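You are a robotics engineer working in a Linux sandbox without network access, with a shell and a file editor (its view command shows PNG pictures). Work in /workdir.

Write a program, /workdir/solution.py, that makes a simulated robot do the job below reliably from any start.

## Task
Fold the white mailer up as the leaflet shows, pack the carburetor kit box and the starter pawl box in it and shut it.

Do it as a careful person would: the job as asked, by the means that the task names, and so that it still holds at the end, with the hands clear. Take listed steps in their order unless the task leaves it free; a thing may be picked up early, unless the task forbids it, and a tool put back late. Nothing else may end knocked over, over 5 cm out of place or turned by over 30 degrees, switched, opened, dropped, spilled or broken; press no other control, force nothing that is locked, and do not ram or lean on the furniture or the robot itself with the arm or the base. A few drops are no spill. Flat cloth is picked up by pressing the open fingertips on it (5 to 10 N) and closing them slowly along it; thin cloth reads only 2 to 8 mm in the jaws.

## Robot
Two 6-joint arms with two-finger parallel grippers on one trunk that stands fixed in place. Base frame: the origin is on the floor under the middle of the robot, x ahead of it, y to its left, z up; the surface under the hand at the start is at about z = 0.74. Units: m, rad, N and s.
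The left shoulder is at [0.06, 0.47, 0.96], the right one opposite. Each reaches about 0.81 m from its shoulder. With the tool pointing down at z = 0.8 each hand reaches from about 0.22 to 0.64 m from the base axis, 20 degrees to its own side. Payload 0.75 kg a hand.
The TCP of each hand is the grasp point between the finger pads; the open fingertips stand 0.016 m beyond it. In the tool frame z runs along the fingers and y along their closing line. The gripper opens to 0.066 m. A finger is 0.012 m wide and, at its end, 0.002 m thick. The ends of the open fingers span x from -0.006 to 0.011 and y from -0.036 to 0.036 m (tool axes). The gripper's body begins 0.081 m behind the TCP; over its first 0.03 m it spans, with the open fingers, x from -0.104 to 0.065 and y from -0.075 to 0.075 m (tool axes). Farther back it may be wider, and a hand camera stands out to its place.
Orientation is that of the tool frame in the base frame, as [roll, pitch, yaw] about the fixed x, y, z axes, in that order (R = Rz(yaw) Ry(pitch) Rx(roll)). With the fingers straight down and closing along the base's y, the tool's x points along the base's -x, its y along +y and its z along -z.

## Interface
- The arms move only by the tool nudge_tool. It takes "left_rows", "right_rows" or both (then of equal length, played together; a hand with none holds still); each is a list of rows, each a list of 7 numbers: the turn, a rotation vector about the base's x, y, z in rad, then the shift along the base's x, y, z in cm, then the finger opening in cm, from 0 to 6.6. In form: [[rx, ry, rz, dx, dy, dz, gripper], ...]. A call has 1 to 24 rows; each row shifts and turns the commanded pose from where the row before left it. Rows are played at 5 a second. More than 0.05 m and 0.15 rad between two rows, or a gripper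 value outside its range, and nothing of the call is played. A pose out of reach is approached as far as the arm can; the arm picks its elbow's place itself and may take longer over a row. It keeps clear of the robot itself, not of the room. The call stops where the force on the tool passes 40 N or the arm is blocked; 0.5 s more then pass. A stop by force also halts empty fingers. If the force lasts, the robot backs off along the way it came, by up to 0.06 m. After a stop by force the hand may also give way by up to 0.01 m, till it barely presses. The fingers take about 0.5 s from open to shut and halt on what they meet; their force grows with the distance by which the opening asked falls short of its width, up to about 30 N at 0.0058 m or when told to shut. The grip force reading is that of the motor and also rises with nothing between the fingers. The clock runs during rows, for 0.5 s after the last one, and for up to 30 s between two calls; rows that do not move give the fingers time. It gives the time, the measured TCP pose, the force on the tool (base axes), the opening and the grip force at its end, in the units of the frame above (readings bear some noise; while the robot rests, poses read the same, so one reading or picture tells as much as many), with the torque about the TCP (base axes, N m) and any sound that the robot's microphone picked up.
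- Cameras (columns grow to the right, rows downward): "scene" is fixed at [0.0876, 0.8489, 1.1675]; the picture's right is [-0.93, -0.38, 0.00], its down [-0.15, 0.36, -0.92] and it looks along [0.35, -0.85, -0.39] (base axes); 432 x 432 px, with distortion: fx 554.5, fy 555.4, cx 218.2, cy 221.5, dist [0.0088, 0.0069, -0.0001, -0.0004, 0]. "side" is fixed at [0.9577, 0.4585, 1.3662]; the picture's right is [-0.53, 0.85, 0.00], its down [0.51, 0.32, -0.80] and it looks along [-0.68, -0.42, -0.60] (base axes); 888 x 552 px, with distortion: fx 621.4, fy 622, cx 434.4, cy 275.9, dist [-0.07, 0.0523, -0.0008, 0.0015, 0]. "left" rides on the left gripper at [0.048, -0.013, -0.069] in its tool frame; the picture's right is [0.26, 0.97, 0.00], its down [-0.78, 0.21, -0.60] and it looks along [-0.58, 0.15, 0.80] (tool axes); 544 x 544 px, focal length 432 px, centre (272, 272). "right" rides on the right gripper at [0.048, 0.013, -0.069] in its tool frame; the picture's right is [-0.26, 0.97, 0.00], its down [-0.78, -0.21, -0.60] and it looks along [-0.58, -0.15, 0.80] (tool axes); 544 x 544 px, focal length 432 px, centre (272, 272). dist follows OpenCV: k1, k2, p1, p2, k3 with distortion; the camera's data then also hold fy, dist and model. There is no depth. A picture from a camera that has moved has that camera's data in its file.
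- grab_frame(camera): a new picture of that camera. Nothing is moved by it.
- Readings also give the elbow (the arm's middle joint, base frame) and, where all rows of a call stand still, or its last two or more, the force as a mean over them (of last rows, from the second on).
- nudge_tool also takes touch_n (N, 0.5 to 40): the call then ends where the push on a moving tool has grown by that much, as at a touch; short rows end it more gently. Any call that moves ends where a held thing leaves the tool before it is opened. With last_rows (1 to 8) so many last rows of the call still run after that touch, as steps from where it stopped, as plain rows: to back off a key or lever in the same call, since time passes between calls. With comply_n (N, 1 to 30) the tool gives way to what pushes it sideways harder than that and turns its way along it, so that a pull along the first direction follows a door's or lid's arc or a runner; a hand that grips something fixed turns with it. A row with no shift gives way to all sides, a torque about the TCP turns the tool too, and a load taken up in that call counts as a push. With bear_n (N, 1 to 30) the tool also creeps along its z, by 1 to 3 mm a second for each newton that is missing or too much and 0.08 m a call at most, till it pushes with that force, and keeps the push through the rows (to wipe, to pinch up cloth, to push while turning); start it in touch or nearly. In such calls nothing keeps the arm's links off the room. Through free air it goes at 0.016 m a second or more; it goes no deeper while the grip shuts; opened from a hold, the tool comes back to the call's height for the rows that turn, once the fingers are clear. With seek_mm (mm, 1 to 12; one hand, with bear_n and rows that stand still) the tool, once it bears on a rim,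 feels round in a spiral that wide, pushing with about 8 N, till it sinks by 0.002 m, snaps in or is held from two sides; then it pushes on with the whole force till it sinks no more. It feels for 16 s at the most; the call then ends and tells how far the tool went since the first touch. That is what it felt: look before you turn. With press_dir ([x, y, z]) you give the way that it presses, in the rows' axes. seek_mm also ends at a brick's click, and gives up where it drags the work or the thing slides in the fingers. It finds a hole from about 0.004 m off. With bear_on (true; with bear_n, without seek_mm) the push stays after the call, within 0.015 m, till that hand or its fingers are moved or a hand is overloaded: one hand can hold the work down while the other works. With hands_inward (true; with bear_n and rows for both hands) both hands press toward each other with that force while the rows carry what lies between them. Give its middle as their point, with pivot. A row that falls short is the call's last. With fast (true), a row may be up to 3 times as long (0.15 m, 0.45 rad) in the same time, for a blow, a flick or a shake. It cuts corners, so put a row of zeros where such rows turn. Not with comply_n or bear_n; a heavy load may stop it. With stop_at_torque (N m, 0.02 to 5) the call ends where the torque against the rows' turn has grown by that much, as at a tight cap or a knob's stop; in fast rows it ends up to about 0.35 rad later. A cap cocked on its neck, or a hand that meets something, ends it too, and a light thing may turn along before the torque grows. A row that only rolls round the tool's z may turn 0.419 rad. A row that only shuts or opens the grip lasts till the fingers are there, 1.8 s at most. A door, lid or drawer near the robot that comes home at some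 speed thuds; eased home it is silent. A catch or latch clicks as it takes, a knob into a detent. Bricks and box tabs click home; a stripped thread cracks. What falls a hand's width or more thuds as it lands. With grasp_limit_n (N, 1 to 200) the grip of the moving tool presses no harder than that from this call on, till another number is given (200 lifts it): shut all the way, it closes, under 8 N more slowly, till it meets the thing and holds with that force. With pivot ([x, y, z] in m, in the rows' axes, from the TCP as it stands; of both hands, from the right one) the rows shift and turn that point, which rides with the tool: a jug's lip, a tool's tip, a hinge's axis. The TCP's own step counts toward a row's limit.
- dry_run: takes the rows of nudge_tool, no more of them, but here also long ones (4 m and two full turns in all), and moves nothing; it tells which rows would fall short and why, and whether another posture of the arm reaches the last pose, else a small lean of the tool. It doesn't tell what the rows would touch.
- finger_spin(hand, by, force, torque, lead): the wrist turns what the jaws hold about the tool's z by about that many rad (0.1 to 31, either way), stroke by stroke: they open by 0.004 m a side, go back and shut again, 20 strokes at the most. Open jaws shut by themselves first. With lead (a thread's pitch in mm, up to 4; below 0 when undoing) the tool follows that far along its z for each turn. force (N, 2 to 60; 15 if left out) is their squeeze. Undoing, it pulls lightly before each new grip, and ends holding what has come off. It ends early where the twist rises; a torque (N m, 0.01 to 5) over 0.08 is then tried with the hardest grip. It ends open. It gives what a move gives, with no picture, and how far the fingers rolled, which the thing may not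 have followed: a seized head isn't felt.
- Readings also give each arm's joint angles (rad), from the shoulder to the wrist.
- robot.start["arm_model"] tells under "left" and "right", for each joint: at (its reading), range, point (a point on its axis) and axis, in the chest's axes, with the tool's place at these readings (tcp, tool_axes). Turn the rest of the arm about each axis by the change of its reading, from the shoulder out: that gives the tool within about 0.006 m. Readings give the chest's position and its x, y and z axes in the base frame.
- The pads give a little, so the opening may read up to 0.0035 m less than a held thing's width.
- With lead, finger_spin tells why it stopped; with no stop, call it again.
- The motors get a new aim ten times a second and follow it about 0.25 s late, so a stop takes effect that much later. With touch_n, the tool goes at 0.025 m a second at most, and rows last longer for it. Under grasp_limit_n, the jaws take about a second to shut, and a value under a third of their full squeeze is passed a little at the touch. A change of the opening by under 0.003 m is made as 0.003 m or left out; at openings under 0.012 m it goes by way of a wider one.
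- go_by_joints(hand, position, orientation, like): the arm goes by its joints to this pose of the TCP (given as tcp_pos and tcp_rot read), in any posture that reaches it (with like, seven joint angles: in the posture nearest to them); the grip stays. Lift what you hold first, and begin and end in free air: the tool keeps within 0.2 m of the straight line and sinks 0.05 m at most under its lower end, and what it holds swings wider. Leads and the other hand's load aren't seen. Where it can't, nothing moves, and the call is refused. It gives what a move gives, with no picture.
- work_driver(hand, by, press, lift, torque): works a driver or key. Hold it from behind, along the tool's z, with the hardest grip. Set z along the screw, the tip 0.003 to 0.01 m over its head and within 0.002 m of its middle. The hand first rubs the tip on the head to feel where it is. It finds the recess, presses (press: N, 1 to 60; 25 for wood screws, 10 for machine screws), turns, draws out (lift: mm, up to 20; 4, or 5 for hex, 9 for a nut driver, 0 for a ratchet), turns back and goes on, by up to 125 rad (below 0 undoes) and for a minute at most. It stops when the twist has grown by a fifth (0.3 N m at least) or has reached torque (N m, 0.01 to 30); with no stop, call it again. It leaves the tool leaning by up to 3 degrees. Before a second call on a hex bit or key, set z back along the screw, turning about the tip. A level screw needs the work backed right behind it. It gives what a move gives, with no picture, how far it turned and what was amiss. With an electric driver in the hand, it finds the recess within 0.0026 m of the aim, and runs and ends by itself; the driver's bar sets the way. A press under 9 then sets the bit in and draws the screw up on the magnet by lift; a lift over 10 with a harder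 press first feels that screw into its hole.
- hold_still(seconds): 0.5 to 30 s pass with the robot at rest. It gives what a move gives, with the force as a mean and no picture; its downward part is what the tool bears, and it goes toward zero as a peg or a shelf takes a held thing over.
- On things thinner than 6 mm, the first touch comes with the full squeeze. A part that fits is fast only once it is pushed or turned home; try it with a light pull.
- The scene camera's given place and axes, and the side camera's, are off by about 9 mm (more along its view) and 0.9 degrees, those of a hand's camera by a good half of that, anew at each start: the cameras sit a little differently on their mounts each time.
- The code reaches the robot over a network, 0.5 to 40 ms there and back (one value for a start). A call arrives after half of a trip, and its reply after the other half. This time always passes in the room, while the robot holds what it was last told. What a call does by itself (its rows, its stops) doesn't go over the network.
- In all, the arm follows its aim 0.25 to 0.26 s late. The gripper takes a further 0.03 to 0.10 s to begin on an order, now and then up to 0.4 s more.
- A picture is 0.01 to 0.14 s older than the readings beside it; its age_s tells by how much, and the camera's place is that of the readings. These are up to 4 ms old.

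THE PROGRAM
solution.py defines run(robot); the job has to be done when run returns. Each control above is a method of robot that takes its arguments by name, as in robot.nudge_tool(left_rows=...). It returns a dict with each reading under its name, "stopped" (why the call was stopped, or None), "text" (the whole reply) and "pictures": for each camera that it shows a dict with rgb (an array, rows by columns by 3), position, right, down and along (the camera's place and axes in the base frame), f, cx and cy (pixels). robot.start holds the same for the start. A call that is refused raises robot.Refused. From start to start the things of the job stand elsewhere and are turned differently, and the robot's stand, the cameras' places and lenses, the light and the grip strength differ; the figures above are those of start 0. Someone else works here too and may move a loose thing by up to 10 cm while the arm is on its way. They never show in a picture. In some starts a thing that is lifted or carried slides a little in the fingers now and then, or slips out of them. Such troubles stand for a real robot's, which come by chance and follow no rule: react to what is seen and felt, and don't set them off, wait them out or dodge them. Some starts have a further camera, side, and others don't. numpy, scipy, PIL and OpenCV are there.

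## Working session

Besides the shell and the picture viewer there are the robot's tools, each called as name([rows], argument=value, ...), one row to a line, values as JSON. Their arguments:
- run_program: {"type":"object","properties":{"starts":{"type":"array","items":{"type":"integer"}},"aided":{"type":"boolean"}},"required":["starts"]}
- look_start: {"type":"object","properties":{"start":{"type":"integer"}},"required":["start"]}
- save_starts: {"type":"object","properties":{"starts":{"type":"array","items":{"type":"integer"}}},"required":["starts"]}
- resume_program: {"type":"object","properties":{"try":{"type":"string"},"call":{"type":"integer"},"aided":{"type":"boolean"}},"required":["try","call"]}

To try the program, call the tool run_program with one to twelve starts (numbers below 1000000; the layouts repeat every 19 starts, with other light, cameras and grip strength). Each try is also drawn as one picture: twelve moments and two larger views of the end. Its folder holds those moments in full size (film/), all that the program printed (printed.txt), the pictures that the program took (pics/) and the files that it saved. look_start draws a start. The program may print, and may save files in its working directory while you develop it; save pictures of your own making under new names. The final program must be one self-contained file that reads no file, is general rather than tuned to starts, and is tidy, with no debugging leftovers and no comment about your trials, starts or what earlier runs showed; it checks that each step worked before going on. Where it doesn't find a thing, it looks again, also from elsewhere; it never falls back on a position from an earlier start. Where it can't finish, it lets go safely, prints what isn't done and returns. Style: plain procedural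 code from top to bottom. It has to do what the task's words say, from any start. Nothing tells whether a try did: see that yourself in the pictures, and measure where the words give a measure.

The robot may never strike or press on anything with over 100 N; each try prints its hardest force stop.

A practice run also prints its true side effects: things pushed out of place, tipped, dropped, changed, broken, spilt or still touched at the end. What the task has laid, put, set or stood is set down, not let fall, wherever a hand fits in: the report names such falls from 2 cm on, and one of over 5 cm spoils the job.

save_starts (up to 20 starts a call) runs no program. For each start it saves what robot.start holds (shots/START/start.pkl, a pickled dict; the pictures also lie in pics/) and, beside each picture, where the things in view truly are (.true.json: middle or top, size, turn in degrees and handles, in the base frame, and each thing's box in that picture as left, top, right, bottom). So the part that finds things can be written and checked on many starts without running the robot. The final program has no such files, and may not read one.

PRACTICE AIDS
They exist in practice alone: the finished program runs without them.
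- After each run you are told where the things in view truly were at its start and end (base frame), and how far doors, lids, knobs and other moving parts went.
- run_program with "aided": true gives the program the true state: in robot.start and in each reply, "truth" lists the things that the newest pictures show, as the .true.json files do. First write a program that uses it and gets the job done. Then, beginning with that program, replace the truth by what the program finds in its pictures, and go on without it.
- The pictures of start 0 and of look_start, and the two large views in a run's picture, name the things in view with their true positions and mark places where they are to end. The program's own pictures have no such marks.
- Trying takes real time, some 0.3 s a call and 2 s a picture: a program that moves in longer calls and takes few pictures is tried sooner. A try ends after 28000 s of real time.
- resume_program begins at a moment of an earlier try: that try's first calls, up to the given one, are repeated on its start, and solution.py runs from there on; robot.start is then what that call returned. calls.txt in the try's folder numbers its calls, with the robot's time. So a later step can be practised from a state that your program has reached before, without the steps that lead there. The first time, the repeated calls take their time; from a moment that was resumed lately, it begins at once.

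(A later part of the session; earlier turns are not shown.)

```bash
cd /workdir; sed -n 1450,2050p solution.py
```

```text
def fold_ear(hand, end):
    """Sweep an ear in with one finger, then pinch it flat on its wall, so that it springs back to square."""
    wall = "back" if end > 0 else "front"
    ear = "right %s ear" % wall

    def stage(angle, reach, behind, spare, force):
        height = np.interp(angle, [45, 100], [13, 33 if end > 0 else 24])
        axes = tilted(177, np.interp(angle, [45, 100], [50, 66])) if end > 0 else tilted(184, 46)
        point, way = on_panel(ear, {ear: angle}, 85 + reach, (51 + height) * end, behind)
        point[2] = height
        opening = (on_panel(wall, {}, 60, (51 + height) * end, spare)[0] - point)[1] * end
        return stage_of(hand, point, axes, end, np.clip(opening, 14 * (angle < 170), OPEN), way * force)

    first, stand = min(NOW["folds"]["%s %s ear" % (hand, wall)], 80), NOW["folds"][wall]
    hold_floor(OTHER[hand], 20, 2, 15, 22)
    start, opening, _ = stage(first - 8, 34, 22 if first < 30 else 12, 18 * (first > 30), 0)
    fly(hand, drawn_back(start, 50), opening)
    move(free=True, **{hand: start})
    rows = ((-10, 36, 10, 18, 2), (15, 36, 6, 18, 3), (45, 36, 4, 18, 3), (75, 35, 3, 18, 2.5),
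            (100, 34, 3, 10, 2.5), (125, 33, 3, 4, 2), (150, 31, 3, 2, 1))
    sweep(hand, [stage(*row) for row in rows if row[0] > first])
    move(step=6, grips={hand: 0}, **{hand: stage(178, 30, 3, 2, 0)[0]})
    dwell(3)
    NOW["folds"][wall] = 91  # let go from the inner side, the wall rests more upright
    for pose, opening, _ in (stage(140, 33, 5, 1.4, 0), stage(92, 38, 8, 1.4, 0), stage(92, 38, 8, 16, 0)):
        move(step=8, grips={hand: opening}, **{hand: pose})
    move(**{hand: drawn_back(pose, 60)})
    NOW["folds"].update({wall: max(stand, 86), "%s %s ear" % (hand, wall): 98})
    let_go(OTHER[hand], 90)


def on_side(hand, rise, roll, reach, axes, finger, opening, force, y=-17):
    """A stage on a side's inner half, with the outer half risen and the inner one rolled by these angles.

    With no opening given, the other finger backs the outer half.
    """
    folds = {"right outer": rise, "right top": roll / 2, "right inner": roll / 2}
    point, way = on_panel("right inner", folds, 164.1 + reach, y, 1.4)
    if opening is None:
        opening = np.clip(90 + np.interp(roll, [90, 150], [12, 1]) - point[0], 0, OPEN)
    return stage_of(hand, point, axes, finger, opening, way * force)


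def front_grip(hand, x=45, y=-101, tilt=22):
    """The pose for pinching the front wall from above."""
    return spot(hand, on_panel("front", {}, x, y, 0)[0], turn(EX, 90 - NOW["folds"]["front"]) @ tilted(180, tilt, 0))


def take_front(hand):
    """Pinch the raised front wall."""
    pose = front_grip(hand)
    fly(hand, raised(pose, 40), 40)
    move(free=True, step=10, **{hand: pose})
    grip(options={"grasp_limit_n": 200}, **{hand: 0})
    ARM[hand]["held"] = pose


def leave_front(hand):
    """Set the pinched front wall upright and let it go."""
    stand = NOW["folds"]["front"]
    NOW["folds"]["front"] = 91
    move(step=6, **{hand: [ARM[hand]["held"], front_grip(hand)]})
    grip(**{hand: 30})
    move(**{hand: raised(front_grip(hand), 45)})
    NOW["folds"]["front"] = stand


def raise_side(hand):
    """Tip the mailer up by its front wall, put a finger under a side, and push that up and over against the ears."""
    def stage(rise, roll, reach, tilt, force):
        return on_side(hand, rise, roll, reach, tilted(180, tilt, 90), -1, OPEN, force)

    def tipped(degrees):
        R, hinge = turn(at(1000, 0, 0) - at(0, 0, 0), -degrees), at(0, 51.5, 0)
        return hinge + R @ (held[0] - hinge), R @ held[1]

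    holder = OTHER[hand]
    take_front(holder)
    held = ARM[holder]["held"]
    fly(hand, raised(stage(2, 0, 88, 50, 0)[0], 30), OPEN)
    move(free=True, step=10, **{hand: stage(2, 0, 88, 50, 0)[0]})
    move(step=8, **{holder: [tipped(9), tipped(18)]})
    move(step=8, **{hand: stage(2, 0, 52, 50, 0)[0]})
    move(step=6, **{holder: [tipped(9), held, pressed(holder, held, -EZ * 9)],
                    hand: [stage(rise, 0, 52, 51, 0)[0] for rise in (5, 8, 10)]})
    rows = ((28, 0, 52, 52, 1), (48, 0, 50, 55, 1.5), (70, 0, 50, 58, 1.5), (90, 3, 50, 60, 2),
            (92, 25, 50, 60, 4), (92, 50, 50, 60, 4), (92, 70, 50, 63, 3.5))
    sweep(hand, [stage(*row) for row in rows])
    dwell(2)
    back = [stage(*row)[0] for row in ((92, 40, 52, 60, 0), (70, 25, 55, 60, 0), (42, 22, 55, 58, 0))]
    move(step=12, **{hand: back + [drawn_back(back[-1], 50)]})
    NOW["folds"].update({hand + " outer": 48, hand + " top": 29, hand + " inner": 2})
    leave_front(holder)


def hold_astride(hand):
    """Hold the mailer with the fingers on both sides of a side's crease."""
    hold_down(hand, 94, 3, turn(EX, 16) @ tilted(180, -3, -90), OPEN, 24, 90)


def lock_side(hand):
    """Roll a raised side's inner half down over the ears, and pinch the two halves till the tab drops into its slot."""
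    def axes(tilt):
        return turn(EX, 16) @ tilted(180, tilt, -90)

    def stage(rise, roll, reach, tilt, opening, force):
        return on_side(hand, rise, roll, reach, axes(tilt), -1, opening, force, y=0)

    def on_outer(rise, spare, force):
        point, way = on_panel("right outer", {"right outer": rise}, 88.2 + np.interp(rise, [52, 91], [64, 52]), 0, 1.4)
        return stage_of(hand, point + EX * spare, axes(19), 1, OPEN, way * force)

    hold_astride(OTHER[hand])
    if NOW["folds"][hand + " inner"] < 30:
        start = stage(38, 20, 52, 12, OPEN, 0)[0]
        fly(hand, (start[0] + (spot(hand, (12, 0, 0), axes(0))[0] - at(0, 0, 0)), start[1]), OPEN)
        rows = ((62, 30, 52, 15, OPEN, 1.5), (88, 36, 52, 18, OPEN, 2), (92, 55, 48, 18, OPEN, 3),
                (92, 76, 45, 16, OPEN, 3.5), (92, 98, 48, 14, None, 3))
        sweep(hand, [stage(*row) for row in rows])
    else:
        rise = NOW["folds"][hand + " outer"]
        start = on_outer(rise, 14, 0)[0]
        fly(hand, drawn_back(start, 50), OPEN)
        move(free=True, step=10, **{hand: start})
        sweep(hand, [on_outer(angle, 0, 2) for angle in (60, 70, 80, 91) if angle > rise])
    sweep(hand, [stage(91, 120, 52, 11, None, 3), stage(90, 145, 56, 8, None, 2)])
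    clicks = NOW["clicks"]
    for force in (9, 9, 14, 14):
        move(step=6, grips={hand: 34}, options={"grasp_limit_n": 200}, **{hand: spot(hand, (74, 0, 11), axes(0))})
        move(step=2.5, grips={hand: 0}, **{hand: spot(hand, (82, 0, 16), axes(0))})
        if gap(hand) < 13:
            move(step=3, **{hand: pressed(hand, (tip(hand)[0], ARM[hand]["goal"][1]), -EZ * force)})
            for limit in (10, 6, 3, 2):
                grip(5, {"grasp_limit_n": limit}, **{hand: 0})
        if NOW["clicks"] > clicks:
            break
    grip(3, {"grasp_limit_n": 200}, **{hand: 30})
    move(**{hand: drawn_back(spot(hand, (82, 0, 16), axes(0)), 85)})
    if NOW["clicks"] > clicks:
        top = spot(hand, (83, 0, 72), axes(0))
        move(grips={hand: 0}, **{hand: raised(top, 25)})
        top = raised(top, touch_down(hand, top))
        move(step=4, **{hand: pressed(hand, top, -EZ * 16)})
        move(**{hand: [raised(top, 10), raised(top, 50)]})
    angles = (90, 90, 90, 90, 90) if NOW["clicks"] > clicks else (52, 41, 68, 88, 88)
    NOW["folds"].update(zip([hand + part for part in (" outer", " top", " inner", " front ear", " back ear")], angles))
    let_go(OTHER[hand], 90)


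def outline_points(place):
    """The corners of all panels in the base frame, with the mailer at that place."""
    return np.vstack([t + PANEL_POINTS[name] @ R.T for name, (R, t) in panel_frames(place, NOW["folds"]).items()])


def on_the_way(start, goal, share):
    """A place part of the way to another, turning about the blank's middle and keeping off the leaflet."""
    def middle(yaw):
        return np.array([-np.sin(yaw), np.cos(yaw), 0]) * 0.06

    yaw = start[2] + share * ((goal[2] - start[2] + np.pi) % (2 * np.pi) - np.pi)
    place = (1 - share) * (start + middle(start[2])) + share * (goal + middle(goal[2])) - middle(yaw)
    place[2] = yaw
    x, _, z = outline_points(place).T
    return place - EX * max((x - NOW["leaflet"] - 0.3 * (z - TABLE)).max() + 0.005, 0)


def is_at(goal, distance=0.012, degrees=4.0):
    off = on_the_way(NOW["place"], goal, 1) - NOW["place"]
    return np.hypot(*off[:2]) < distance and abs(off[2]) < np.radians(degrees)


def drag(goal):
    """Slide the mailer toward a place under the pressing fingertips of both hands, as far as they can go."""
    def pressing(hand, place, point):
        return np.array([*place[:2], TABLE]) + rot(EZ * place[2]) @ point / 1000, tilted(65 * SIDE[hand], 0)

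    def fits(hand, point):
        poses = [pressing(hand, place, point) for place in places]
        return (off_card(point) < -14 and (NOW["folds"].get("back", 0) < 10 or point[1] < 10)
                and all(reachable(hand, pose) and 0.24 < pose[0][0] < NOW["leaflet"] - 0.07 for pose in poses))

    start, pairs = NOW["place"], []
    for share in (1.4, 1, 0.75, 0.5, 0.35, 0.2, 0.1):
        places = [on_the_way(start, goal, share * t) for t in (0, 0.25, 0.5, 0.75, 1)]
        if abs(places[-1][2] - start[2]) > np.radians(56):
            continue
        across = rot(-EZ * places[2][2]) @ EY * 100
        middles = sorted(lattice([-120, -60], [120, 160], 15), key=lambda p: np.hypot(p[0], p[1] - 25))
        pairs = ({hand: np.r_[middle, 4] + across * side for hand, side in SIDE.items()} for middle in middles)
        points = next((pair for pair in pairs if all(fits(hand, pair[hand]) for hand in SIDE)), None)
        if points:
            break
    else:
        raise Stuck("the hands do not reach the mailer")
    park(*SIDE)
    for hand in SIDE:
        fly(hand, raised(pressing(hand, start, points[hand]), 40), 0)
    for hand in SIDE:
        points[hand][2] += touch_down(hand, pressing(hand, start, points[hand]))
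    lead = {hand: np.zeros(3) for hand in SIDE}
    for count, place in enumerate([start] + places[1:] + places[-1:]):
        poses = {hand: pressing(hand, place, points[hand]) for hand in SIDE}
        move(step=8, **{hand: (pressed(hand, poses[hand], -EZ * 9)[0] + lead[hand], poses[hand][1]) for hand in SIDE})
        for hand in SIDE:
            lag = (poses[hand][0] - tip(hand)[0]) * [1, 1, 0] * (count > 0)
            lead[hand] = np.clip(lead[hand] + 0.7 * lag, -0.015, 0.015)
    NOW["place"] = places[-1]
    move(step=20, **{hand: [raised(poses[hand], height) for height in (10, 70)] for hand in SIDE})


def slide_by_wall(hand, place):
    """Take the raised front wall and slide the mailer to another place."""
    def on_wall():
        return front_grip(hand, 32, -98, 0)

    start = NOW["place"]
    park(OTHER[hand])
    fly(hand, drawn_back(on_wall(), 50), 40)
    move(free=True, step=10, **{hand: on_wall()})
    grip(**{hand: 0})
    poses = []
    for t in (0.25, 0.5, 0.75, 1):
        NOW["place"] = on_the_way(start, place, t)
        poses.append(on_wall())
    move(step=8, **{hand: poses})
    grip(**{hand: 30})
    move(**{hand: drawn_back(on_wall(), 50)})


# ---------------------------------------------------------------- packing

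SLOTS = {"carburetor kit box": -27, "starter pawl box": 33}  # where each lies along the floor, mm


def grasp_pose(middle, yaw, height, lean):
    """Across the width of a box that lies with its length along yaw, the tool leaning toward its near end."""
    axes = rot(EZ * (yaw + np.pi / 2)) @ turn(EX, lean) @ tilted(180, 0, -90)
    return np.array([*middle[:2], TABLE + height - 0.0125]), axes


def best_grasp(box, leans):
    """(hand, yaw, lean) with which a hand reaches the box most easily, or None."""
    for lean in leans:
        choices = []
        for hand, side in SIDE.items():
            for yaw in (box["yaw"], box["yaw"] + np.pi):
                pose = grasp_pose(box["middle"], yaw, box["size"][2], lean)
                if reachable(hand, pose) and reachable(hand, raised(pose, 50)) and joints_for_tip(hand, pose)[4] > 0.3:
                    choices.append((abs(joints_for_tip(hand, pose)[5]) - 20 * side * box["middle"][1], hand, yaw, lean))
        if choices:
            return min(choices)[1:]
    return None


def pick_up(name, hand, yaw, lean):
    """Look at a small box once more from close above, take it lightly by its long sides and lift it."""
    box = NOW["boxes"][name]
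    fly(hand, raised(grasp_pose(box["middle"], yaw, box["size"][2], lean), 55), OPEN)
    settle(hand)
    seen = find_box(name, snap(hand), box["middle"], 0.02)
    twist = seen and (seen["yaw"] - yaw + np.pi / 2) % np.pi - np.pi / 2
    if not seen or np.linalg.norm(seen["middle"] - box["middle"]) > 0.02 or abs(twist) > 0.2:
        raise Stuck("the %s is no longer where it was seen" % name)
    grasp = grasp_pose(seen["middle"], yaw + twist, box["size"][2], lean)
    move(free=True, **{hand: raised(grasp, 22)})
    settle(hand)
    move(step=8, **{hand: grasp})
    if tip(hand)[0][2] > grasp[0][2] + 0.007:
        raise Stuck("the fingers did not get down beside the %s" % name)
    grip(options={"grasp_limit_n": 10}, **{hand: 0})
    NOW.update(carrying=box, taken=(hand, grasp))
    check_hold(hand)
    move(step=12, **{hand: raised(grasp, 45)})
    check_hold(hand)


def check_hold(hand):
    if abs(gap(hand) + 1 - NOW["carrying"]["size"][1] * 1000) > 4:
        raise Stuck("the box is not in the jaws")


def put_back():
    """Set a box that is still in the jaws down where it was taken; of one that slipped out, note where it fell."""
    box, (hand, grasp) = NOW["carrying"], NOW["taken"]
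    if gap(hand) > 15 and np.linalg.norm((tip(hand)[0] - grasp[0])[:2]) > 0.02:
        try:
            move(step=10, **{hand: (np.r_[tip(hand)[0][:2], TABLE + 0.11], tip(hand)[1])})
            fly(hand, raised(grasp, 45))
        except Stuck as trouble:
            print("The box is set down where the hand is: %s." % trouble)
    below = tip(hand)[0][:2]
    if gap(hand) > 15:
        move(step=6, **{hand: (np.r_[below, grasp[0][2]], grasp[1])})
    box["middle"], NOW["carrying"] = np.r_[below, box["middle"][2]], None


def slide_in_jaws(name, hand, lean):
    """How far (m) the carried box's middle lies from where it was meant to in the jaws."""
    def pose_of(x):
        return meant + level @ x[:3], level @ rot(EY * x[3])

    size, (p, R) = SIZES[name], tip(hand)
    level = R @ grasp_pose(p, 0, size[2], lean)[1].T
    meant, view = p + level[:, 2] * (0.0125 - size[2] / 2), edge_view(snap(hand))
    x, share = max((fit_box(name, [view], np.array([along, 0, 0, 0]), np.array([0.004, 0.001, 0.003, 0.08]), pose_of)
                    for along in np.linspace(-0.018, 0.018, 9)), key=lambda fit: fit[1] - 5 * abs(fit[0][0]))
    return level @ x[:3] * (share > 0.45)


def release(hand, spare):
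    """Open the jaws this much (mm) wider than the box that they hold."""
    box, NOW["carrying"] = NOW["carrying"], None
    grip(4, {"grasp_limit_n": 200}, **{hand: min(box["size"][1] * 1000 + spare, OPEN)})


def clearance(box, points):
    """How far (m) the nearest of these points lies from a small box, seen from above."""
    local = np.abs((points - box["middle"]) @ rot(EZ * box["yaw"]))[:, :2]
    return np.linalg.norm(np.maximum(local - box["size"][:2] / 2, 0), axis=1).min()


def work_area(goal):
    """Points where the mailer will pass on its way to the goal, and where the hands will work low over the table."""
    areas = [lattice([0.2, -0.31, 0], [0.485, 0.25, 0], 0.015), lattice([0.26, -0.36, 0], [0.39, 0.36, 0], 0.015)]
    return np.vstack(areas + [outline_points(on_the_way(NOW["place"], goal, t)) for t in np.linspace(0.1, 1, 19)])


def set_aside(name, area):
    """Move a small box to the nearest spot that is clear of the work."""
    box = NOW["boxes"][name]
    grasp = best_grasp(box, (17, 32, 2))
    if grasp is None:
        raise Stuck("the %s is out of reach" % name)
    hand, yaw, lean = grasp
    side = SIDE[hand]
    farthest = max(side * box["middle"][1], 0.29)
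    others = [other["middle"] for other in NOW["boxes"].values() if other is not box]
    taken = np.vstack([outline_points(NOW["place"]), *others])
    spots = [dict(box, middle=np.array([x, y * side, box["middle"][2]]), yaw=-side * np.pi / 2)
             for x, y in lattice([0.33, 0.2], [min(NOW["leaflet"] - 0.05, 0.55), farthest], 0.012)]
    spots = [s for s in spots if reachable(hand, raised(grasp_pose(s["middle"], s["yaw"], box["size"][2], lean), 45))]
    if not spots:
        raise Stuck("there is no free spot for the %s" % name)
    goal = max(spots, key=lambda s: 5 * min(clearance(s, taken), 0.012) + min(clearance(s, area), 0.02)
               - 0.02 * np.linalg.norm(s["middle"] - box["middle"]))
    park(OTHER[hand])
    pick_up(name, hand, yaw, lean)
    pose = grasp_pose(goal["middle"], goal["yaw"], box["size"][2], lean)
    fly(hand, raised(pose, 45))
    move(step=6, **{hand: raised(pose, -1)})
    release(hand, 20)
    NOW["boxes"][name] = goal
    move(**{hand: raised(pose, 60)})


def lies_inside(box):
    return box is not None and np.all(np.abs(in_mailer(box["middle"])[:2]) < [62, 32])


def pack(name):
    """Lay a small box on the mailer's floor, its length from front to back, and see that it lies there."""
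    def over_floor(y, height):
        return pose_at((x, y, rest + height), turn(EY, -4 * np.sign(x)) @ turn(EX, 17) @ tilted(180, 0, -90))

    box = look_for_box(name)
    if lies_inside(box):
        NOW["packed"].append(name)
        return
    if best_grasp(box, (17,)) is None:
        set_aside(name, outline_points(NOW["place"]))
        return
    x, rest = SLOTS[name], box["size"][2] * 1000 - 8.5
    if any(in_mailer(NOW["boxes"][other]["middle"])[0] * x > 0 for other in NOW["packed"]):
        x = -x
    hand, yaw, lean = best_grasp(box, (17,))
    park(OTHER[hand])
    pick_up(name, hand, yaw, lean)
    fly(hand, over_floor(-25, 100))
    move(free=True, step=10, **{hand: over_floor(1, 80)})
    settle(hand)
    check_hold(hand)
    y = 2 - in_mailer(at(0, 0, 0) + slide_in_jaws(name, hand, lean))[1]
    move(step=10, **{hand: [over_floor(y, 75), over_floor(y, 55), over_floor(y, 8)]})
    move(step=3, **{hand: over_floor(y, -1)})
    if in_mailer(tip(hand)[0])[2] > rest + 10:
        raise Stuck("the %s did not get down to the mailer's floor" % name)
    release(hand, 7)
    NOW["boxes"][name] = dict(box, middle=at(x, 2, box["size"][2] * 500 + 3), yaw=NOW["place"][2] + np.pi / 2)
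    move(step=12, **{hand: [over_floor(y, 30), over_floor(-3, 75)]})
    grip(**{hand: OPEN})
    seen = find_box(name, snap(hand), NOW["boxes"][name]["middle"], 0.02)
    if lies_inside(seen):
        NOW["boxes"][name] = seen
        NOW["packed"].append(name)
    move(step=12, **{hand: over_floor(-25, 100)})


# ---------------------------------------------------------------- the lid

def hold_inside(hand):
    """Hold the mailer by its floor, with the fingers astride a locked side."""
    hold_down(hand, 96, 11, turn(EX, 25) @ tilted(180, -3, -90), OPEN, 24, 100)


def fold_flap(hand):
    """Take the tuck flap from the side and roll the hand about its crease."""
    def on_flap(angle, out=0.0):
        point, _ = on_panel("flap", {"flap": angle}, 55 + out, 220.1 + 42, 0)
        return spot(hand, point, turn(EX, NOW["folds"]["lid"] + angle) @ tilted(180, 88, 180))

    hold_inside(OTHER[hand])
    fly(hand, on_flap(0, 60), 40)
    move(free=True, step=10, **{hand: on_flap(0)})
    grip(**{hand: 0})
    for angles in ((15, 30), (45, 60), (75, 90), (105, 120), (135, 150)):
        move(step=6, **{hand: [on_flap(angle) for angle in angles]})
    dwell(4)
    move(step=10, **{hand: [on_flap(angle) for angle in (130, 105, 80)]})
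    grip(**{hand: 30})
    move(**{hand: on_flap(80, 70)})
    NOW["folds"]["flap"] = 80
    let_go(OTHER[hand], 100)


def fold_wing(hand):
    """Sweep a lid wing in with one finger, then pinch it flat on the lid, so that it springs back to square."""
    def stage(angle, reach, behind, spare, force):
        point, way = on_panel("right wing", {"right wing": angle}, 77 + reach, 172, behind)
        opening = (on_panel("lid", {}, 60, 172, spare)[0] - point)[1]
        return stage_of(hand, point, tilted(177, 76), 1, np.clip(opening, 14 * (angle < 170), OPEN), way * force)

    hold_inside(OTHER[hand])
    start, opening, _ = stage(-8, 46, 22, 0, 0)
    fly(hand, drawn_back(start, 50), opening)
    move(free=True, **{hand: start})
    rows = ((15, 48, 6, 18, 3), (45, 48, 4, 18, 3), (75, 47, 3, 18, 2.5), (100, 46, 3, 10, 2.5),
            (125, 44, 3, 4, 2), (150, 40, 3, 2, 1))
    sweep(hand, [stage(*row) for row in rows])
    last = stage(178, 36, 3, 2, 0)
    move(step=6, grips={hand: 0}, **{hand: last[0]})
    dwell(3)
    for pose, opening, _ in (stage(140, 42, 5, 14, 0), stage(100, 50, 8, 18, 0)):
        move(step=10, grips={hand: opening}, **{hand: pose})
    move(**{hand: drawn_back(pose, 75)})
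    NOW["folds"][hand + " wing"] = 98
    let_go(OTHER[hand], 100)


def shut_lid(hand):
    """Take the lid by its front crease, squeeze the flap in, and lead it down behind the front wall."""
    def stage(lid, flap, spare, along, down):
        folds = {"lid": lid, "flap": flap}
        on_lid, way = on_panel("lid", folds, 12, 220.1 - 24, 1.4 + spare)
        on_flap, _ = on_panel("flap", folds, 12, 220.1 + 24, 1.4 + spare)
        tilt = np.interp(lid, [10, 32, 50], [50, 26, 8])
        axes = turn(EX, NOW["folds"]["back"] + lid + flap / 2 - 180) @ tilted(180, tilt, 0)
        force = way * down + np.cross(EX, way) * along
        return stage_of(hand, on_lid, axes, -1, np.linalg.norm(on_lid - on_flap), force)

    def on_top(lid, lean, opening, force):
        point, way = on_panel("lid", {"lid": lid}, 10, 220.1 - 22, 3)
        return stage_of(hand, point, turn(EX, lean) @ tilted(180, 8, 0), -1, opening, way * force)

    def push(stages):
        for pose, opening, force in stages:
            move(step=6, grips={hand: opening}, **{hand: (pressed(hand, pose, force)[0], pose[1])})

    lid, flap = NOW["folds"]["lid"], NOW["folds"]["flap"]
    hold_down(OTHER[hand], 83, -12, tilted(180, 35, 180), 30, 18, z=75)
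    start, opening, _ = stage(lid, flap, 8, 0, 0)
    fly(hand, drawn_back(start, 45), opening)
    move(free=True, step=10, **{hand: start})
    closing = [stage(max(angle, lid + 3), 120, 0, along, 3)
               for angle, along in ((18, 8), (32, 7), (45, 6), (57, 5), (70, 3))]
    push([stage(lid, 100, 0, 2, 0), stage(lid + 3, 118, 0, 6, 1), *closing, on_top(70, 30, 45, 3)])
    let_go(OTHER[hand])
    push([on_top(78, 15, OPEN, 4), on_top(88, 0, OPEN, 6), on_top(90, 0, OPEN, 15)])
    dwell(3)
    move(step=8, **{hand: [raised(on_top(90, 0, OPEN, 0)[0], height) for height in (10, 80)]})
    NOW["folds"].update(lid=90, flap=88)


# ---------------------------------------------------------------- the job

BLANK_PLACE = np.array([0.37, 0.0, np.radians(-105)])  # where the front and back walls are folded
EAR_PLACE = np.array([0.385, 0.0, np.radians(-90)])  # where the ears are folded, well off the robot's platform
BOX_PLACE = np.array([0.36, 0.0, np.radians(-90)])  # where all the rest is done


def attempt(what, action, *arguments):
    """Do a step; where it gets stuck, let go and draw back."""
    try:
        action(*arguments)
    except Stuck as trouble:
        print("While trying to %s: %s." % (what, trouble))
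        retreat()


def until(done, what, action, *arguments, tries=4, doubt=()):
    """Do a step and look at the result, again if need be, until it is seen to be done."""
    for _ in range(tries):
        if done():
            return
        attempt(what, action, *arguments)
        look(*doubt)
    if not done():
        raise Stuck("could not " + what)


def fold(name, least, action, *arguments, doubt=()):
    """Work on a crease until it is seen to rest beyond the least angle."""
    until(lambda: NOW["folds"][name] > least, "fold the " + name, action, *arguments, doubt=(name, *doubt))


def straighten(place):
    until(lambda: is_at(place, 0.015, 5), "set the mailer straight", slide_by_wall, "right", place)


def make_room(goal):
    """Move the small boxes aside where they lie in the way of the work."""
    for name in SLOTS:
        area, least = work_area(goal), 0.008
        for _ in range(4):
            box = look_for_box(name)
            if clearance(box, area) >= least:
                break
            attempt("set the %s aside" % name, set_aside, name, area)
            if NOW["boxes"][name] is not box:
                least = min(least, clearance(NOW["boxes"][name], area) - 0.008)


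def lay_out():
    """Find everything, calibrate, and bring the flat blank to where both hands can work on it."""
    find_blank()
    find_leaflet(calibrate(VIEWS[::2]))
    make_room(BLANK_PLACE)
    until(lambda: is_at(BLANK_PLACE), "slide the blank between the arms", drag, BLANK_PLACE, tries=12)
    park(*SIDE)
    calibrate(VIEWS)
    make_room(BLANK_PLACE)


def fold_walls():
    fold("back", 30, start_wall, "right", 1, doubt=["right back ear"])
    until(lambda: is_at(BLANK_PLACE), "slide the blank between the arms", drag, BLANK_PLACE)
    fold("back", 83, flatten_back, doubt=["lid"])
    fold("front", 30, start_wall, "left", -1, doubt=["left front ear"])
    fold("front", 83, flatten_front)


def fold_ears():
    for hand in ("right", "left"):
        straighten(EAR_PLACE)
        fold(hand + " back ear", 85, fold_ear, hand, 1, doubt=["back"])
        fold(hand + " front ear", 85, fold_ear, hand, -1, doubt=["front"])


def fold_sides():
    """Raise and lock each side. A wall that leans outward is first set upright by its far ear."""
    for hand in ("right", "left"):
        straighten(BOX_PLACE)
        fold(hand + " outer", 30, raise_side, hand, doubt=[hand + " top"])
        for wall, end in (("back", 1), ("front", -1)):
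            if NOW["folds"][wall] < 84 and NOW["folds"][OTHER[hand] + " outer"] < 20:
                attempt("set the %s wall upright" % wall, fold_ear, OTHER[hand], end)
                look(wall)
        fold(hand + " outer", 85, lock_side, hand, doubt=[hand + " top", hand + " inner"])


def pack_boxes():
    for name in SLOTS:
        until(lambda: name in NOW["packed"], "pack the " + name, pack, name, tries=6)


def shut():
    fold("flap", 65, fold_flap, "right", doubt=["lid"])
    for hand in ("right", "left"):
        fold(hand + " wing", 88, fold_wing, hand, doubt=["lid"])
    straighten(BOX_PLACE)
    fold("lid", 85, shut_lid, "right", doubt=["flap"])


STAGES = {"laying the blank out": lay_out, "raising the front and back walls": fold_walls,
          "folding the ears in": fold_ears, "locking the side walls": fold_sides,
          "packing the two boxes": pack_boxes, "shutting the lid": shut}


def run(robot):
    begin(robot)
    left = list(STAGES)
    try:
        while left:
            STAGES[left[0]]()
            left.pop(0)
        print("The mailer is folded, packed and shut.")
    except Stuck as trouble:
        print("Stopped: %s. Not done: %s." % (trouble, "; ".join(left)))
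        attempt("let go", retreat)
    attempt("draw the hands back", park, *SIDE)
```

run_program(starts=[100,101,102,103,104,105,106,107,108,109,110,111], aided=false)

```text
start 100: the program ran to its end; ended at 1477 s after 829 calls; force stops 0; side effects: none; picture: runs/063_start100/film.png
truly, at the start (base frame, m): white mailer middle [0.426, 0.198, 0.741], turned 147.0 degrees; carburetor kit box middle [0.282, 0.423, 0.749], turned -74.0 degrees; white mailer inside top [0.424, 0.195, 0.743], turned 147.0 degrees; starter pawl box middle [0.509, -0.082, 0.75], turned 118.0 degrees; white mailer tuck flap middle [0.288, -0.012, 0.741], turned to -0.0 degrees (shut 90.0, open 0.0); white mailer lid middle [0.332, 0.056, 0.741], turned to -0.0 degrees (shut 90.0, open 0.0); white mailer right lid wing middle [0.247, 0.112, 0.741], turned to 0.0 degrees (shut 90.0, open 0.0); white mailer left lid wing middle [0.418, 0.0, 0.741], turned to 0.0 degrees (shut 90.0, open 0.0); white mailer back wall middle [0.379, 0.126, 0.741], turned to -0.0 degrees (shut 90.0, open 0.0); white mailer right back ear middle [0.289, 0.187, 0.741], turned to 0.0 degrees (shut 90.0, open 0.0); white mailer left back ear middle [0.47, 0.069, 0.741], turned to 0.0 degrees (shut 90.0, open 0.0); white mailer right front ear middle [0.382, 0.328, 0.741], turned to -0.0 degrees (shut 90.0, open 0.0); white mailer right wall top middle [0.291, 0.287, 0.741], turned to -0.0 degrees (shut 90.0, open 0.0); white mailer right outer wall middle [0.323, 0.266, 0.741], turned to -0.0 degrees (shut 90.0, open 0.0); white mailer right inner wall middle [0.26, 0.307, 0.741], turned to -0.0 degrees (shut 90.0, open 0.0); white mailer front wall middle [0.473, 0.27, 0.741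], turned to 0.0 degrees (shut 90.0, open 0.0)
truly, at the end (base frame, m): white mailer middle [0.357, 0.0, 0.741], turned -93.0 degrees; yellow towel middle [0.424, -0.565, 0.763], its own corners [[0.411, -0.553, 0.743], [0.386, -0.666, 0.772], [0.35, -0.626, 0.756], [0.528, -0.512, 0.745]], 23% lying open; white mailer left wall top middle [0.361, 0.085, 0.81], turned to 93.1 degrees (shut 90.0, open 0.0); white mailer right wall top middle [0.353, -0.085, 0.81], turned to 92.7 degrees (shut 90.0, open 0.0); white mailer left front ear middle [0.332, 0.087, 0.775], turned to 89.5 degrees (shut 90.0, open 0.0); white mailer left outer wall middle [0.361, 0.089, 0.776], turned to 89.6 degrees (shut 90.0, open 0.0); white mailer right outer wall middle [0.353, -0.088, 0.776], turned to 89.6 degrees (shut 90.0, open 0.0); white mailer left inner wall middle [0.361, 0.082, 0.777], turned to 86.3 degrees (shut 90.0, open 0.0); white mailer left lid wing middle [0.362, 0.073, 0.783], turned to 98.6 degrees (shut 90.0, open 0.0); white mailer right inner wall middle [0.353, -0.081, 0.777], turned to 86.7 degrees (shut 90.0, open 0.0); white mailer lid middle [0.357, 0.0, 0.808], turned to 91.3 degrees (shut 90.0, open 0.0); white mailer front wall middle [0.305, 0.003, 0.776], turned to 89.3 degrees (shut 90.0, open 0.0); white mailer tuck flap middle [0.308, 0.003, 0.775], turned to 88.3 degrees (shut 90.0, open 0.0); white mailer back wall middle [0.408, -0.002, 0.776], turned to 91.1 degrees (shut 90.0, open 0.0)
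truly, parts that move: white mailer tuck flap turns from 90 (shut) to 0 (open) degrees: -0 at the start, -1.1 to 145.2 on the way, 88.3 at the end; white mailer lid turns from 90 (shut) to 0 (open) degrees: -0 at the start, -1 to 91.5 on the way, 91.3 at the end; white mailer right lid wing turns from 90 (shut) to 0 (open) degrees: 0 at the start, -18.7 to 172 on the way, 98.9 at the end; white mailer left lid wing turns from 90 (shut) to 0 (open) degrees: 0 at the start, 0 to 172 on the way, 98.6 at the end; white mailer back wall turns from 90 (shut) to 0 (open) degrees: -0 at the start, -0 to 158 on the way, 91.1 at the end; white mailer right back ear turns from 90 (shut) to 0 (open) degrees: 0 at the start, -62.2 to 172 on the way, 89.5 at the end; white mailer left back ear turns from 90 (shut) to 0 (open) degrees: 0 at the start, -62.2 to 172 on the way, 89.5 at the end; white mailer right front ear turns from 90 (shut) to 0 (open) degrees: -0 at the start, -27.8 to 172 on the way, 89.5 at the end
The mailer is folded, packed and shut.

start 101: the program ran to its end; ended at 1379 s after 785 calls; force stops 0; side effects: none; picture: runs/063_start101/film.png
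truly, at the start (base frame, m): white mailer middle [0.323, -0.059, 0.741], turned -63.0 degrees; carburetor kit box middle [0.318, 0.264, 0.749], turned 113.0 degrees; white mailer inside top [0.326, -0.057, 0.743], turned -63.0 degrees; starter pawl box middle [0.304, -0.409, 0.75], turned 29.0 degrees; white mailer right wall top middle [0.397, -0.202, 0.741], turned to -0.0 degrees (shut 90.0, open 0.0); white mailer right outer wall middle [0.379, -0.168, 0.741], turned to -0.0 degrees (shut 90.0, open 0.0); white mailer right inner wall middle [0.414, -0.235, 0.741], turned to -0.0 degrees (shut 90.0, open 0.0); white mailer right front ear middle [0.297, -0.194, 0.741], turned to -0.0 degrees (shut 90.0, open 0.0); white mailer right back ear middle [0.447, -0.116, 0.741], turned to 0.0 degrees (shut 90.0, open 0.0); white mailer left wall top middle [0.249, 0.084, 0.741], turned to -0.0 degrees (shut 90.0, open 0.0); white mailer left outer wall middle [0.266, 0.05, 0.741], turned to -0.0 degrees (shut 90.0, open 0.0); white mailer left inner wall middle [0.232, 0.117, 0.741], turned to -0.0 degrees (shut 90.0, open 0.0); white mailer left back ear middle [0.348, 0.075, 0.741], turned to 0.0 degrees (shut 90.0, open 0.0); white mailer front wall middle [0.247, -0.098, 0.741], turned to 0.0 degrees (shut 90.0, open 0.0); white mailer left front ear middle [0.198, -0.002, 0.741], turned to -0.0 degrees (shut 90.0, open 0.0); white mailer back wall middle [0.399, -0.02, 0.741], turned to -0.0 degrees (shut 90.0, open 0.0)
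truly, at the end (base frame, m): white mailer right wall top middle [0.359, -0.09, 0.811], turned to 88.8 degrees (shut 90.0, open 0.0); white mailer left wall top middle [0.354, 0.08, 0.811], turned to 84.7 degrees (shut 90.0, open 0.0); white mailer right outer wall middle [0.359, -0.094, 0.776], turned to 89.6 degrees (shut 90.0, open 0.0); white mailer left outer wall middle [0.354, 0.083, 0.776], turned to 89.6 degrees (shut 90.0, open 0.0); white mailer right inner wall middle [0.359, -0.086, 0.777], turned to 90.6 degrees (shut 90.0, open 0.0); white mailer left front ear middle [0.325, 0.079, 0.775], turned to 89.5 degrees (shut 90.0, open 0.0); white mailer left inner wall middle [0.354, 0.076, 0.778], turned to 94.7 degrees (shut 90.0, open 0.0); white mailer left lid wing middle [0.356, 0.068, 0.783], turned to 98.6 degrees (shut 90.0, open 0.0); white mailer lid middle [0.357, -0.005, 0.808], turned to 91.4 degrees (shut 90.0, open 0.0); white mailer front wall middle [0.305, -0.007, 0.776], turned to 89.3 degrees (shut 90.0, open 0.0); white mailer tuck flap middle [0.308, -0.006, 0.775], turned to 88.3 degrees (shut 90.0, open 0.0); white mailer back wall middle [0.407, -0.004, 0.776], turned to 91.1 degrees (shut 90.0, open 0.0)
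truly, parts that move: white mailer right wall top turns from 90 (shut) to 0 (open) degrees: -0 at the start, -0 to 98.8 on the way, 88.8 at the end; white mailer right outer wall turns from 90 (shut) to 0 (open) degrees: -0 at the start, -6.2 to 90.6 on the way, 89.6 at the end; white mailer right inner wall turns from 90 (shut) to 0 (open) degrees: -0 at the start, -0 to 110.3 on the way, 90.6 at the end; white mailer right front ear turns from 90 (shut) to 0 (open) degrees: -0 at the start, -27.9 to 172 on the way, 89.5 at the end; white mailer right back ear turns from 90 (shut) to 0 (open) degrees: 0 at the start, -68.6 to 172 on the way, 89.5 at the end; white mailer left wall top turns from 90 (shut) to 0 (open) degrees: -0 at the start, -0 to 98.9 on the way, 84.7 at the end; white mailer left outer wall turns from 90 (shut) to 0 (open) degrees: -0 at the start, -9.7 to 90.6 on the way, 89.6 at the end; white mailer left inner wall turns from 90 (shut) to 0 (open) degrees: -0 at the start, -0 to 111.9 on the way, 94.7 at the end
The mailer is folded, packed and shut.

start 102: the program ran to its end; ended at 1367 s after 769 calls; force stops 0; side effects: none; picture: runs/063_start102/film.png
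truly, at the start (base frame, m): white mailer middle [0.417, -0.14, 0.741], turned -111.0 degrees; carburetor kit box middle [0.406, 0.218, 0.749], turned 97.0 degrees; white mailer inside top [0.421, -0.141, 0.743], turned -111.0 degrees; starter pawl box middle [0.347, -0.477, 0.75], turned -130.0 degrees; white mailer left front ear middle [0.377, -0.009, 0.741], turned to -0.0 degrees (shut 90.0, open 0.0); white mailer right wall top middle [0.36, -0.29, 0.741], turned to -0.0 degrees (shut 90.0, open 0.0); white mailer left outer wall middle [0.461, -0.025, 0.741], turned to -0.0 degrees (shut 90.0, open 0.0); white mailer right outer wall middle [0.374, -0.255, 0.741], turned to -0.0 degrees (shut 90.0, open 0.0); white mailer left wall top middle [0.475, 0.01, 0.741], turned to -0.0 degrees (shut 90.0, open 0.0); white mailer right inner wall middle [0.347, -0.325, 0.741], turned to -0.0 degrees (shut 90.0, open 0.0); white mailer front wall middle [0.337, -0.109, 0.741], turned to 0.0 degrees (shut 90.0, open 0.0); white mailer left inner wall middle [0.488, 0.045, 0.741], turned to -0.0 degrees (shut 90.0, open 0.0); white mailer right front ear middle [0.3, -0.21, 0.741], turned to -0.0 degrees (shut 90.0, open 0.0); white mailer right back ear middle [0.458, -0.271, 0.741], turned to 0.0 degrees (shut 90.0, open 0.0); white mailer left back ear middle [0.535, -0.069, 0.741], turned to 0.0 degrees (shut 90.0, open 0.0); white mailer back wall middle [0.498, -0.171, 0.741], turned to -0.0 degrees (shut 90.0, open 0.0)
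truly, at the end (base frame, m): white mailer left wall top middle [0.363, 0.092, 0.81], turned to 94.0 degrees (shut 90.0, open 0.0); white mailer right wall top middle [0.366, -0.078, 0.81], turned to 93.9 degrees (shut 90.0, open 0.0); white mailer left outer wall middle [0.363, 0.096, 0.776], turned to 89.6 degrees (shut 90.0, open 0.0); white mailer left front ear middle [0.334, 0.092, 0.775], turned to 89.5 degrees (shut 90.0, open 0.0); white mailer left inner wall middle [0.363, 0.088, 0.776], turned to 85.4 degrees (shut 90.0, open 0.0); white mailer left lid wing middle [0.365, 0.08, 0.783], turned to 98.7 degrees (shut 90.0, open 0.0); white mailer right outer wall middle [0.366, -0.081, 0.776], turned to 89.6 degrees (shut 90.0, open 0.0); white mailer right inner wall middle [0.366, -0.074, 0.776], turned to 85.5 degrees (shut 90.0, open 0.0); white mailer lid middle [0.365, 0.007, 0.808], turned to 91.3 degrees (shut 90.0, open 0.0); white mailer front wall middle [0.313, 0.006, 0.776], turned to 89.3 degrees (shut 90.0, open 0.0); white mailer tuck flap middle [0.316, 0.006, 0.775], turned to 88.4 degrees (shut 90.0, open 0.0); white mailer back wall middle [0.415, 0.008, 0.776], turned to 91.1 degrees (shut 90.0, open 0.0)
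truly, parts that move: white mailer left front ear turns from 90 (shut) to 0 (open) degrees: -0 at the start, -52.8 to 172 on the way, 89.5 at the end; white mailer right wall top turns from 90 (shut) to 0 (open) degrees: -0 at the start, -0 to 98.4 on the way, 93.9 at the end; white mailer left outer wall turns from 90 (shut) to 0 (open) degrees: -0 at the start, -11.4 to 90.6 on the way, 89.6 at the end; white mailer right outer wall turns from 90 (shut) to 0 (open) degrees: -0 at the start, -7 to 90.8 on the way, 89.6 at the end; white mailer left wall top turns from 90 (shut) to 0 (open) degrees: -0 at the start, -0 to 99 on the way, 94 at the end; white mailer right inner wall turns from 90 (shut) to 0 (open) degrees: -0 at the start, -0 to 110 on the way, 85.5 at the end; white mailer front wall turns from 90 (shut) to 0 (open) degrees: 0 at the start, 0 to 155.4 on the way, 89.3 at the end; white mailer left inner wall turns from 90 (shut) to 0 (open) degrees: -0 at the start, -0 to 109.6 on the way, 85.4 at the end
The mailer is folded, packed and shut.

start 103: the program ran to its end; ended at 1424 s after 799 calls; force stops 0; side effects: none; picture: runs/063_start103/film.png
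truly, at the start (base frame, m): white mailer middle [0.337, 0.106, 0.741], turned -97.0 degrees; carburetor kit box middle [0.318, 0.437, 0.749], turned -125.0 degrees; white mailer inside top [0.341, 0.106, 0.743], turned -97.0 degrees; starter pawl box middle [0.359, -0.214, 0.75], turned 37.0 degrees; white mailer right wall top middle [0.317, -0.053, 0.741], turned to -0.0 degrees (shut 90.0, open 0.0); white mailer right outer wall middle [0.322, -0.016, 0.741], turned to -0.0 degrees (shut 90.0, open 0.0); white mailer right inner wall middle [0.312, -0.09, 0.741], turned to -0.0 degrees (shut 90.0, open 0.0); white mailer right back ear middle [0.407, -0.011, 0.741], turned to 0.0 degrees (shut 90.0, open 0.0); white mailer right front ear middle [0.24, 0.01, 0.741], turned to -0.0 degrees (shut 90.0, open 0.0); white mailer right lid wing middle [0.493, -0.017, 0.741], turned to 0.0 degrees (shut 90.0, open 0.0); white mailer back wall middle [0.422, 0.095, 0.741], turned to -0.0 degrees (shut 90.0, open 0.0); white mailer left inner wall middle [0.362, 0.302, 0.741], turned to -0.0 degrees (shut 90.0, open 0.0); white mailer front wall middle [0.252, 0.117, 0.741], turned to 0.0 degrees (shut 90.0, open 0.0); white mailer left wall top middle [0.357, 0.266, 0.741], turned to -0.0 degrees (shut 90.0, open 0.0); white mailer lid middle [0.506, 0.085, 0.741], turned to -0.0 degrees (shut 90.0, open 0.0); white mailer left outer wall middle [0.352, 0.228, 0.741], turned to -0.0 degrees (shut 90.0, open 0.0)
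truly, at the end (base frame, m): white mailer middle [0.361, -0.011, 0.741], turned -86.0 degrees; yellow towel middle [0.424, -0.564, 0.763], its own corners [[0.411, -0.553, 0.743], [0.386, -0.666, 0.772], [0.351, -0.626, 0.756], [0.528, -0.512, 0.745]], 23% lying open; white mailer right wall top middle [0.367, -0.096, 0.81], turned to 94.0 degrees (shut 90.0, open 0.0); white mailer left wall top middle [0.356, 0.074, 0.81], turned to 93.7 degrees (shut 90.0, open 0.0); white mailer right outer wall middle [0.367, -0.099, 0.776], turned to 89.6 degrees (shut 90.0, open 0.0); white mailer right inner wall middle [0.366, -0.092, 0.776], turned to 85.3 degrees (shut 90.0, open 0.0); white mailer right lid wing middle [0.368, -0.084, 0.783], turned to 98.5 degrees (shut 90.0, open 0.0); white mailer left outer wall middle [0.355, 0.078, 0.776], turned to 89.6 degrees (shut 90.0, open 0.0); white mailer left front ear middle [0.326, 0.072, 0.775], turned to 89.5 degrees (shut 90.0, open 0.0); white mailer left inner wall middle [0.356, 0.071, 0.776], turned to 85.7 degrees (shut 90.0, open 0.0); white mailer left lid wing middle [0.358, 0.062, 0.783], turned to 98.7 degrees (shut 90.0, open 0.0); white mailer lid middle [0.361, -0.011, 0.808], turned to 91.3 degrees (shut 90.0, open 0.0); white mailer front wall middle [0.309, -0.014, 0.776], turned to 89.3 degrees (shut 90.0, open 0.0); white mailer tuck flap middle [0.312, -0.014, 0.775], turned to 88.3 degrees (shut 90.0, open 0.0); white mailer back wall middle [0.412, -0.007, 0.776], turned to 91.1 degrees (shut 90.0, open 0.0)
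truly, parts that move: white mailer right wall top turns from 90 (shut) to 0 (open) degrees: -0 at the start, -0 to 98.6 on the way, 94 at the end; white mailer right outer wall turns from 90 (shut) to 0 (open) degrees: -0 at the start, -5.4 to 90.6 on the way, 89.6 at the end; white mailer right inner wall turns from 90 (shut) to 0 (open) degrees: -0 at the start, -0 to 110.6 on the way, 85.3 at the end; white mailer right back ear turns from 90 (shut) to 0 (open) degrees: 0 at the start, -68.5 to 172 on the way, 89.5 at the end; white mailer right front ear turns from 90 (shut) to 0 (open) degrees: -0 at the start, -56.7 to 172 on the way, 89.5 at the end; white mailer right lid wing turns from 90 (shut) to 0 (open) degrees: 0 at the start, -20.3 to 172 on the way, 98.5 at the end; white mailer back wall turns from 90 (shut) to 0 (open) degrees: -0 at the start, -0 to 159.7 on the way, 91.1 at the end; white mailer left inner wall turns from 90 (shut) to 0 (open) degrees: -0 at the start, -0 to 109.9 on the way, 85.7 at the end
The mailer is folded, packed and shut.

start 104: the program ran to its end; ended at 1435 s after 799 calls; force stops 0; side effects: none; picture: runs/063_start104/film.png
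truly, at the start (base frame, m): white mailer middle [0.355, -0.043, 0.741], turned -107.0 degrees; carburetor kit box middle [0.31, 0.188, 0.749], turned 53.0 degrees; white mailer inside top [0.359, -0.044, 0.743], turned -107.0 degrees; starter pawl box middle [0.446, -0.242, 0.75], turned -144.0 degrees; white mailer left front ear middle [0.305, 0.084, 0.741], turned to -0.0 degrees (shut 90.0, open 0.0); white mailer left outer wall middle [0.391, 0.075, 0.741], turned to -0.0 degrees (shut 90.0, open 0.0); white mailer left wall top middle [0.401, 0.111, 0.741], turned to -0.0 degrees (shut 90.0, open 0.0); white mailer left inner wall middle [0.412, 0.146, 0.741], turned to -0.0 degrees (shut 90.0, open 0.0); white mailer front wall middle [0.273, -0.019, 0.741], turned to 0.0 degrees (shut 90.0, open 0.0); white mailer left back ear middle [0.467, 0.036, 0.741], turned to 0.0 degrees (shut 90.0, open 0.0); white mailer right back ear middle [0.405, -0.171, 0.741], turned to 0.0 degrees (shut 90.0, open 0.0); white mailer right wall top middle [0.309, -0.197, 0.741], turned to -0.0 degrees (shut 90.0, open 0.0); white mailer right outer wall middle [0.32, -0.161, 0.741], turned to -0.0 degrees (shut 90.0, open 0.0); white mailer right inner wall middle [0.298, -0.233, 0.741], turned to -0.0 degrees (shut 90.0, open 0.0); white mailer right lid wing middle [0.488, -0.19, 0.741], turned to 0.0 degrees (shut 90.0, open 0.0); white mailer back wall middle [0.438, -0.068, 0.741], turned to -0.0 degrees (shut 90.0, open 0.0)
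truly, at the end (base frame, m): white mailer left wall top middle [0.362, 0.084, 0.811], turned to 88.4 degrees (shut 90.0, open 0.0); white mailer right wall top middle [0.372, -0.086, 0.811], turned to 85.8 degrees (shut 90.0, open 0.0); white mailer left outer wall middle [0.361, 0.088, 0.776], turned to 89.6 degrees (shut 90.0, open 0.0); white mailer right outer wall middle [0.373, -0.089, 0.776], turned to 89.6 degrees (shut 90.0, open 0.0); white mailer left front ear middle [0.332, 0.082, 0.775], turned to 89.9 degrees (shut 90.0, open 0.0); white mailer left inner wall middle [0.362, 0.081, 0.777], turned to 91.0 degrees (shut 90.0, open 0.0); white mailer right inner wall middle [0.372, -0.082, 0.777], turned to 93.6 degrees (shut 90.0, open 0.0); white mailer left lid wing middle [0.364, 0.072, 0.784], turned to 99.0 degrees (shut 90.0, open 0.0); white mailer right lid wing middle [0.374, -0.074, 0.783], turned to 98.6 degrees (shut 90.0, open 0.0); white mailer lid middle [0.367, -0.001, 0.809], turned to 91.2 degrees (shut 90.0, open 0.0); yellow towel middle [0.474, -0.665, 0.763], its own corners [[0.461, -0.653, 0.743], [0.436, -0.766, 0.772], [0.4, -0.726, 0.756], [0.578, -0.612, 0.745]], 23% lying open; white mailer front wall middle [0.315, -0.004, 0.776], turned to 89.3 degrees (shut 90.0, open 0.0); white mailer tuck flap middle [0.318, -0.004, 0.776], turned to 88.5 degrees (shut 90.0, open 0.0); white mailer back wall middle [0.418, 0.003, 0.776], turned to 91.1 degrees (shut 90.0, open 0.0)
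truly, parts that move: white mailer left front ear turns from 90 (shut) to 0 (open) degrees: -0 at the start, -48.7 to 172 on the way, 89.9 at the end; white mailer left outer wall turns from 90 (shut) to 0 (open) degrees: -0 at the start, -10.8 to 90.6 on the way, 89.6 at the end; white mailer left wall top turns from 90 (shut) to 0 (open) degrees: -0 at the start, -0 to 98.8 on the way, 88.4 at the end; white mailer left inner wall turns from 90 (shut) to 0 (open) degrees: -0 at the start, -0 to 110.2 on the way, 91 at the end; white mailer front wall turns from 90 (shut) to 0 (open) degrees: 0 at the start, 0 to 154.2 on the way, 89.3 at the end; white mailer left back ear turns from 90 (shut) to 0 (open) degrees: 0 at the start, -66.7 to 172 on the way, 90 at the end; white mailer right back ear turns from 90 (shut) to 0 (open) degrees: 0 at the start, -66.7 to 172 on the way, 89.5 at the end; white mailer right wall top turns from 90 (shut) to 0 (open) degrees: -0 at the start, -0 to 99 on the way, 85.8 at the end
The mailer is folded, packed and shut.

start 105: the program ran to its end; ended at 1491 s after 844 calls; force stops 0; side effects: none; picture: runs/063_start105/film.png
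truly, at the start (base frame, m): white mailer middle [0.401, 0.082, 0.741], turned -57.0 degrees; carburetor kit box middle [0.392, 0.339, 0.749], turned -95.0 degrees; white mailer inside top [0.404, 0.084, 0.743], turned -57.0 degrees; starter pawl box middle [0.29, -0.161, 0.75], turned 96.0 degrees; white mailer right front ear middle [0.388, -0.055, 0.741], turned to -0.0 degrees (shut 90.0, open 0.0); white mailer front wall middle [0.329, 0.035, 0.741], turned to 0.0 degrees (shut 90.0, open 0.0); white mailer left wall top middle [0.314, 0.217, 0.741], turned to -0.0 degrees (shut 90.0, open 0.0); white mailer left outer wall middle [0.335, 0.185, 0.741], turned to -0.0 degrees (shut 90.0, open 0.0); white mailer right outer wall middle [0.467, -0.022, 0.741], turned to -0.0 degrees (shut 90.0, open 0.0); white mailer left inner wall middle [0.294, 0.248, 0.741], turned to -0.0 degrees (shut 90.0, open 0.0); white mailer left back ear middle [0.414, 0.218, 0.741], turned to 0.0 degrees (shut 90.0, open 0.0); white mailer right wall top middle [0.488, -0.054, 0.741], turned to -0.0 degrees (shut 90.0, open 0.0); white mailer right inner wall middle [0.508, -0.085, 0.741], turned to -0.0 degrees (shut 90.0, open 0.0); white mailer left front ear middle [0.272, 0.127, 0.741], turned to -0.0 degrees (shut 90.0, open 0.0); white mailer left lid wing middle [0.489, 0.259, 0.741], turned to 0.0 degrees (shut 90.0, open 0.0); white mailer back wall middle [0.474, 0.128, 0.741], turned to -0.0 degrees (shut 90.0, open 0.0)
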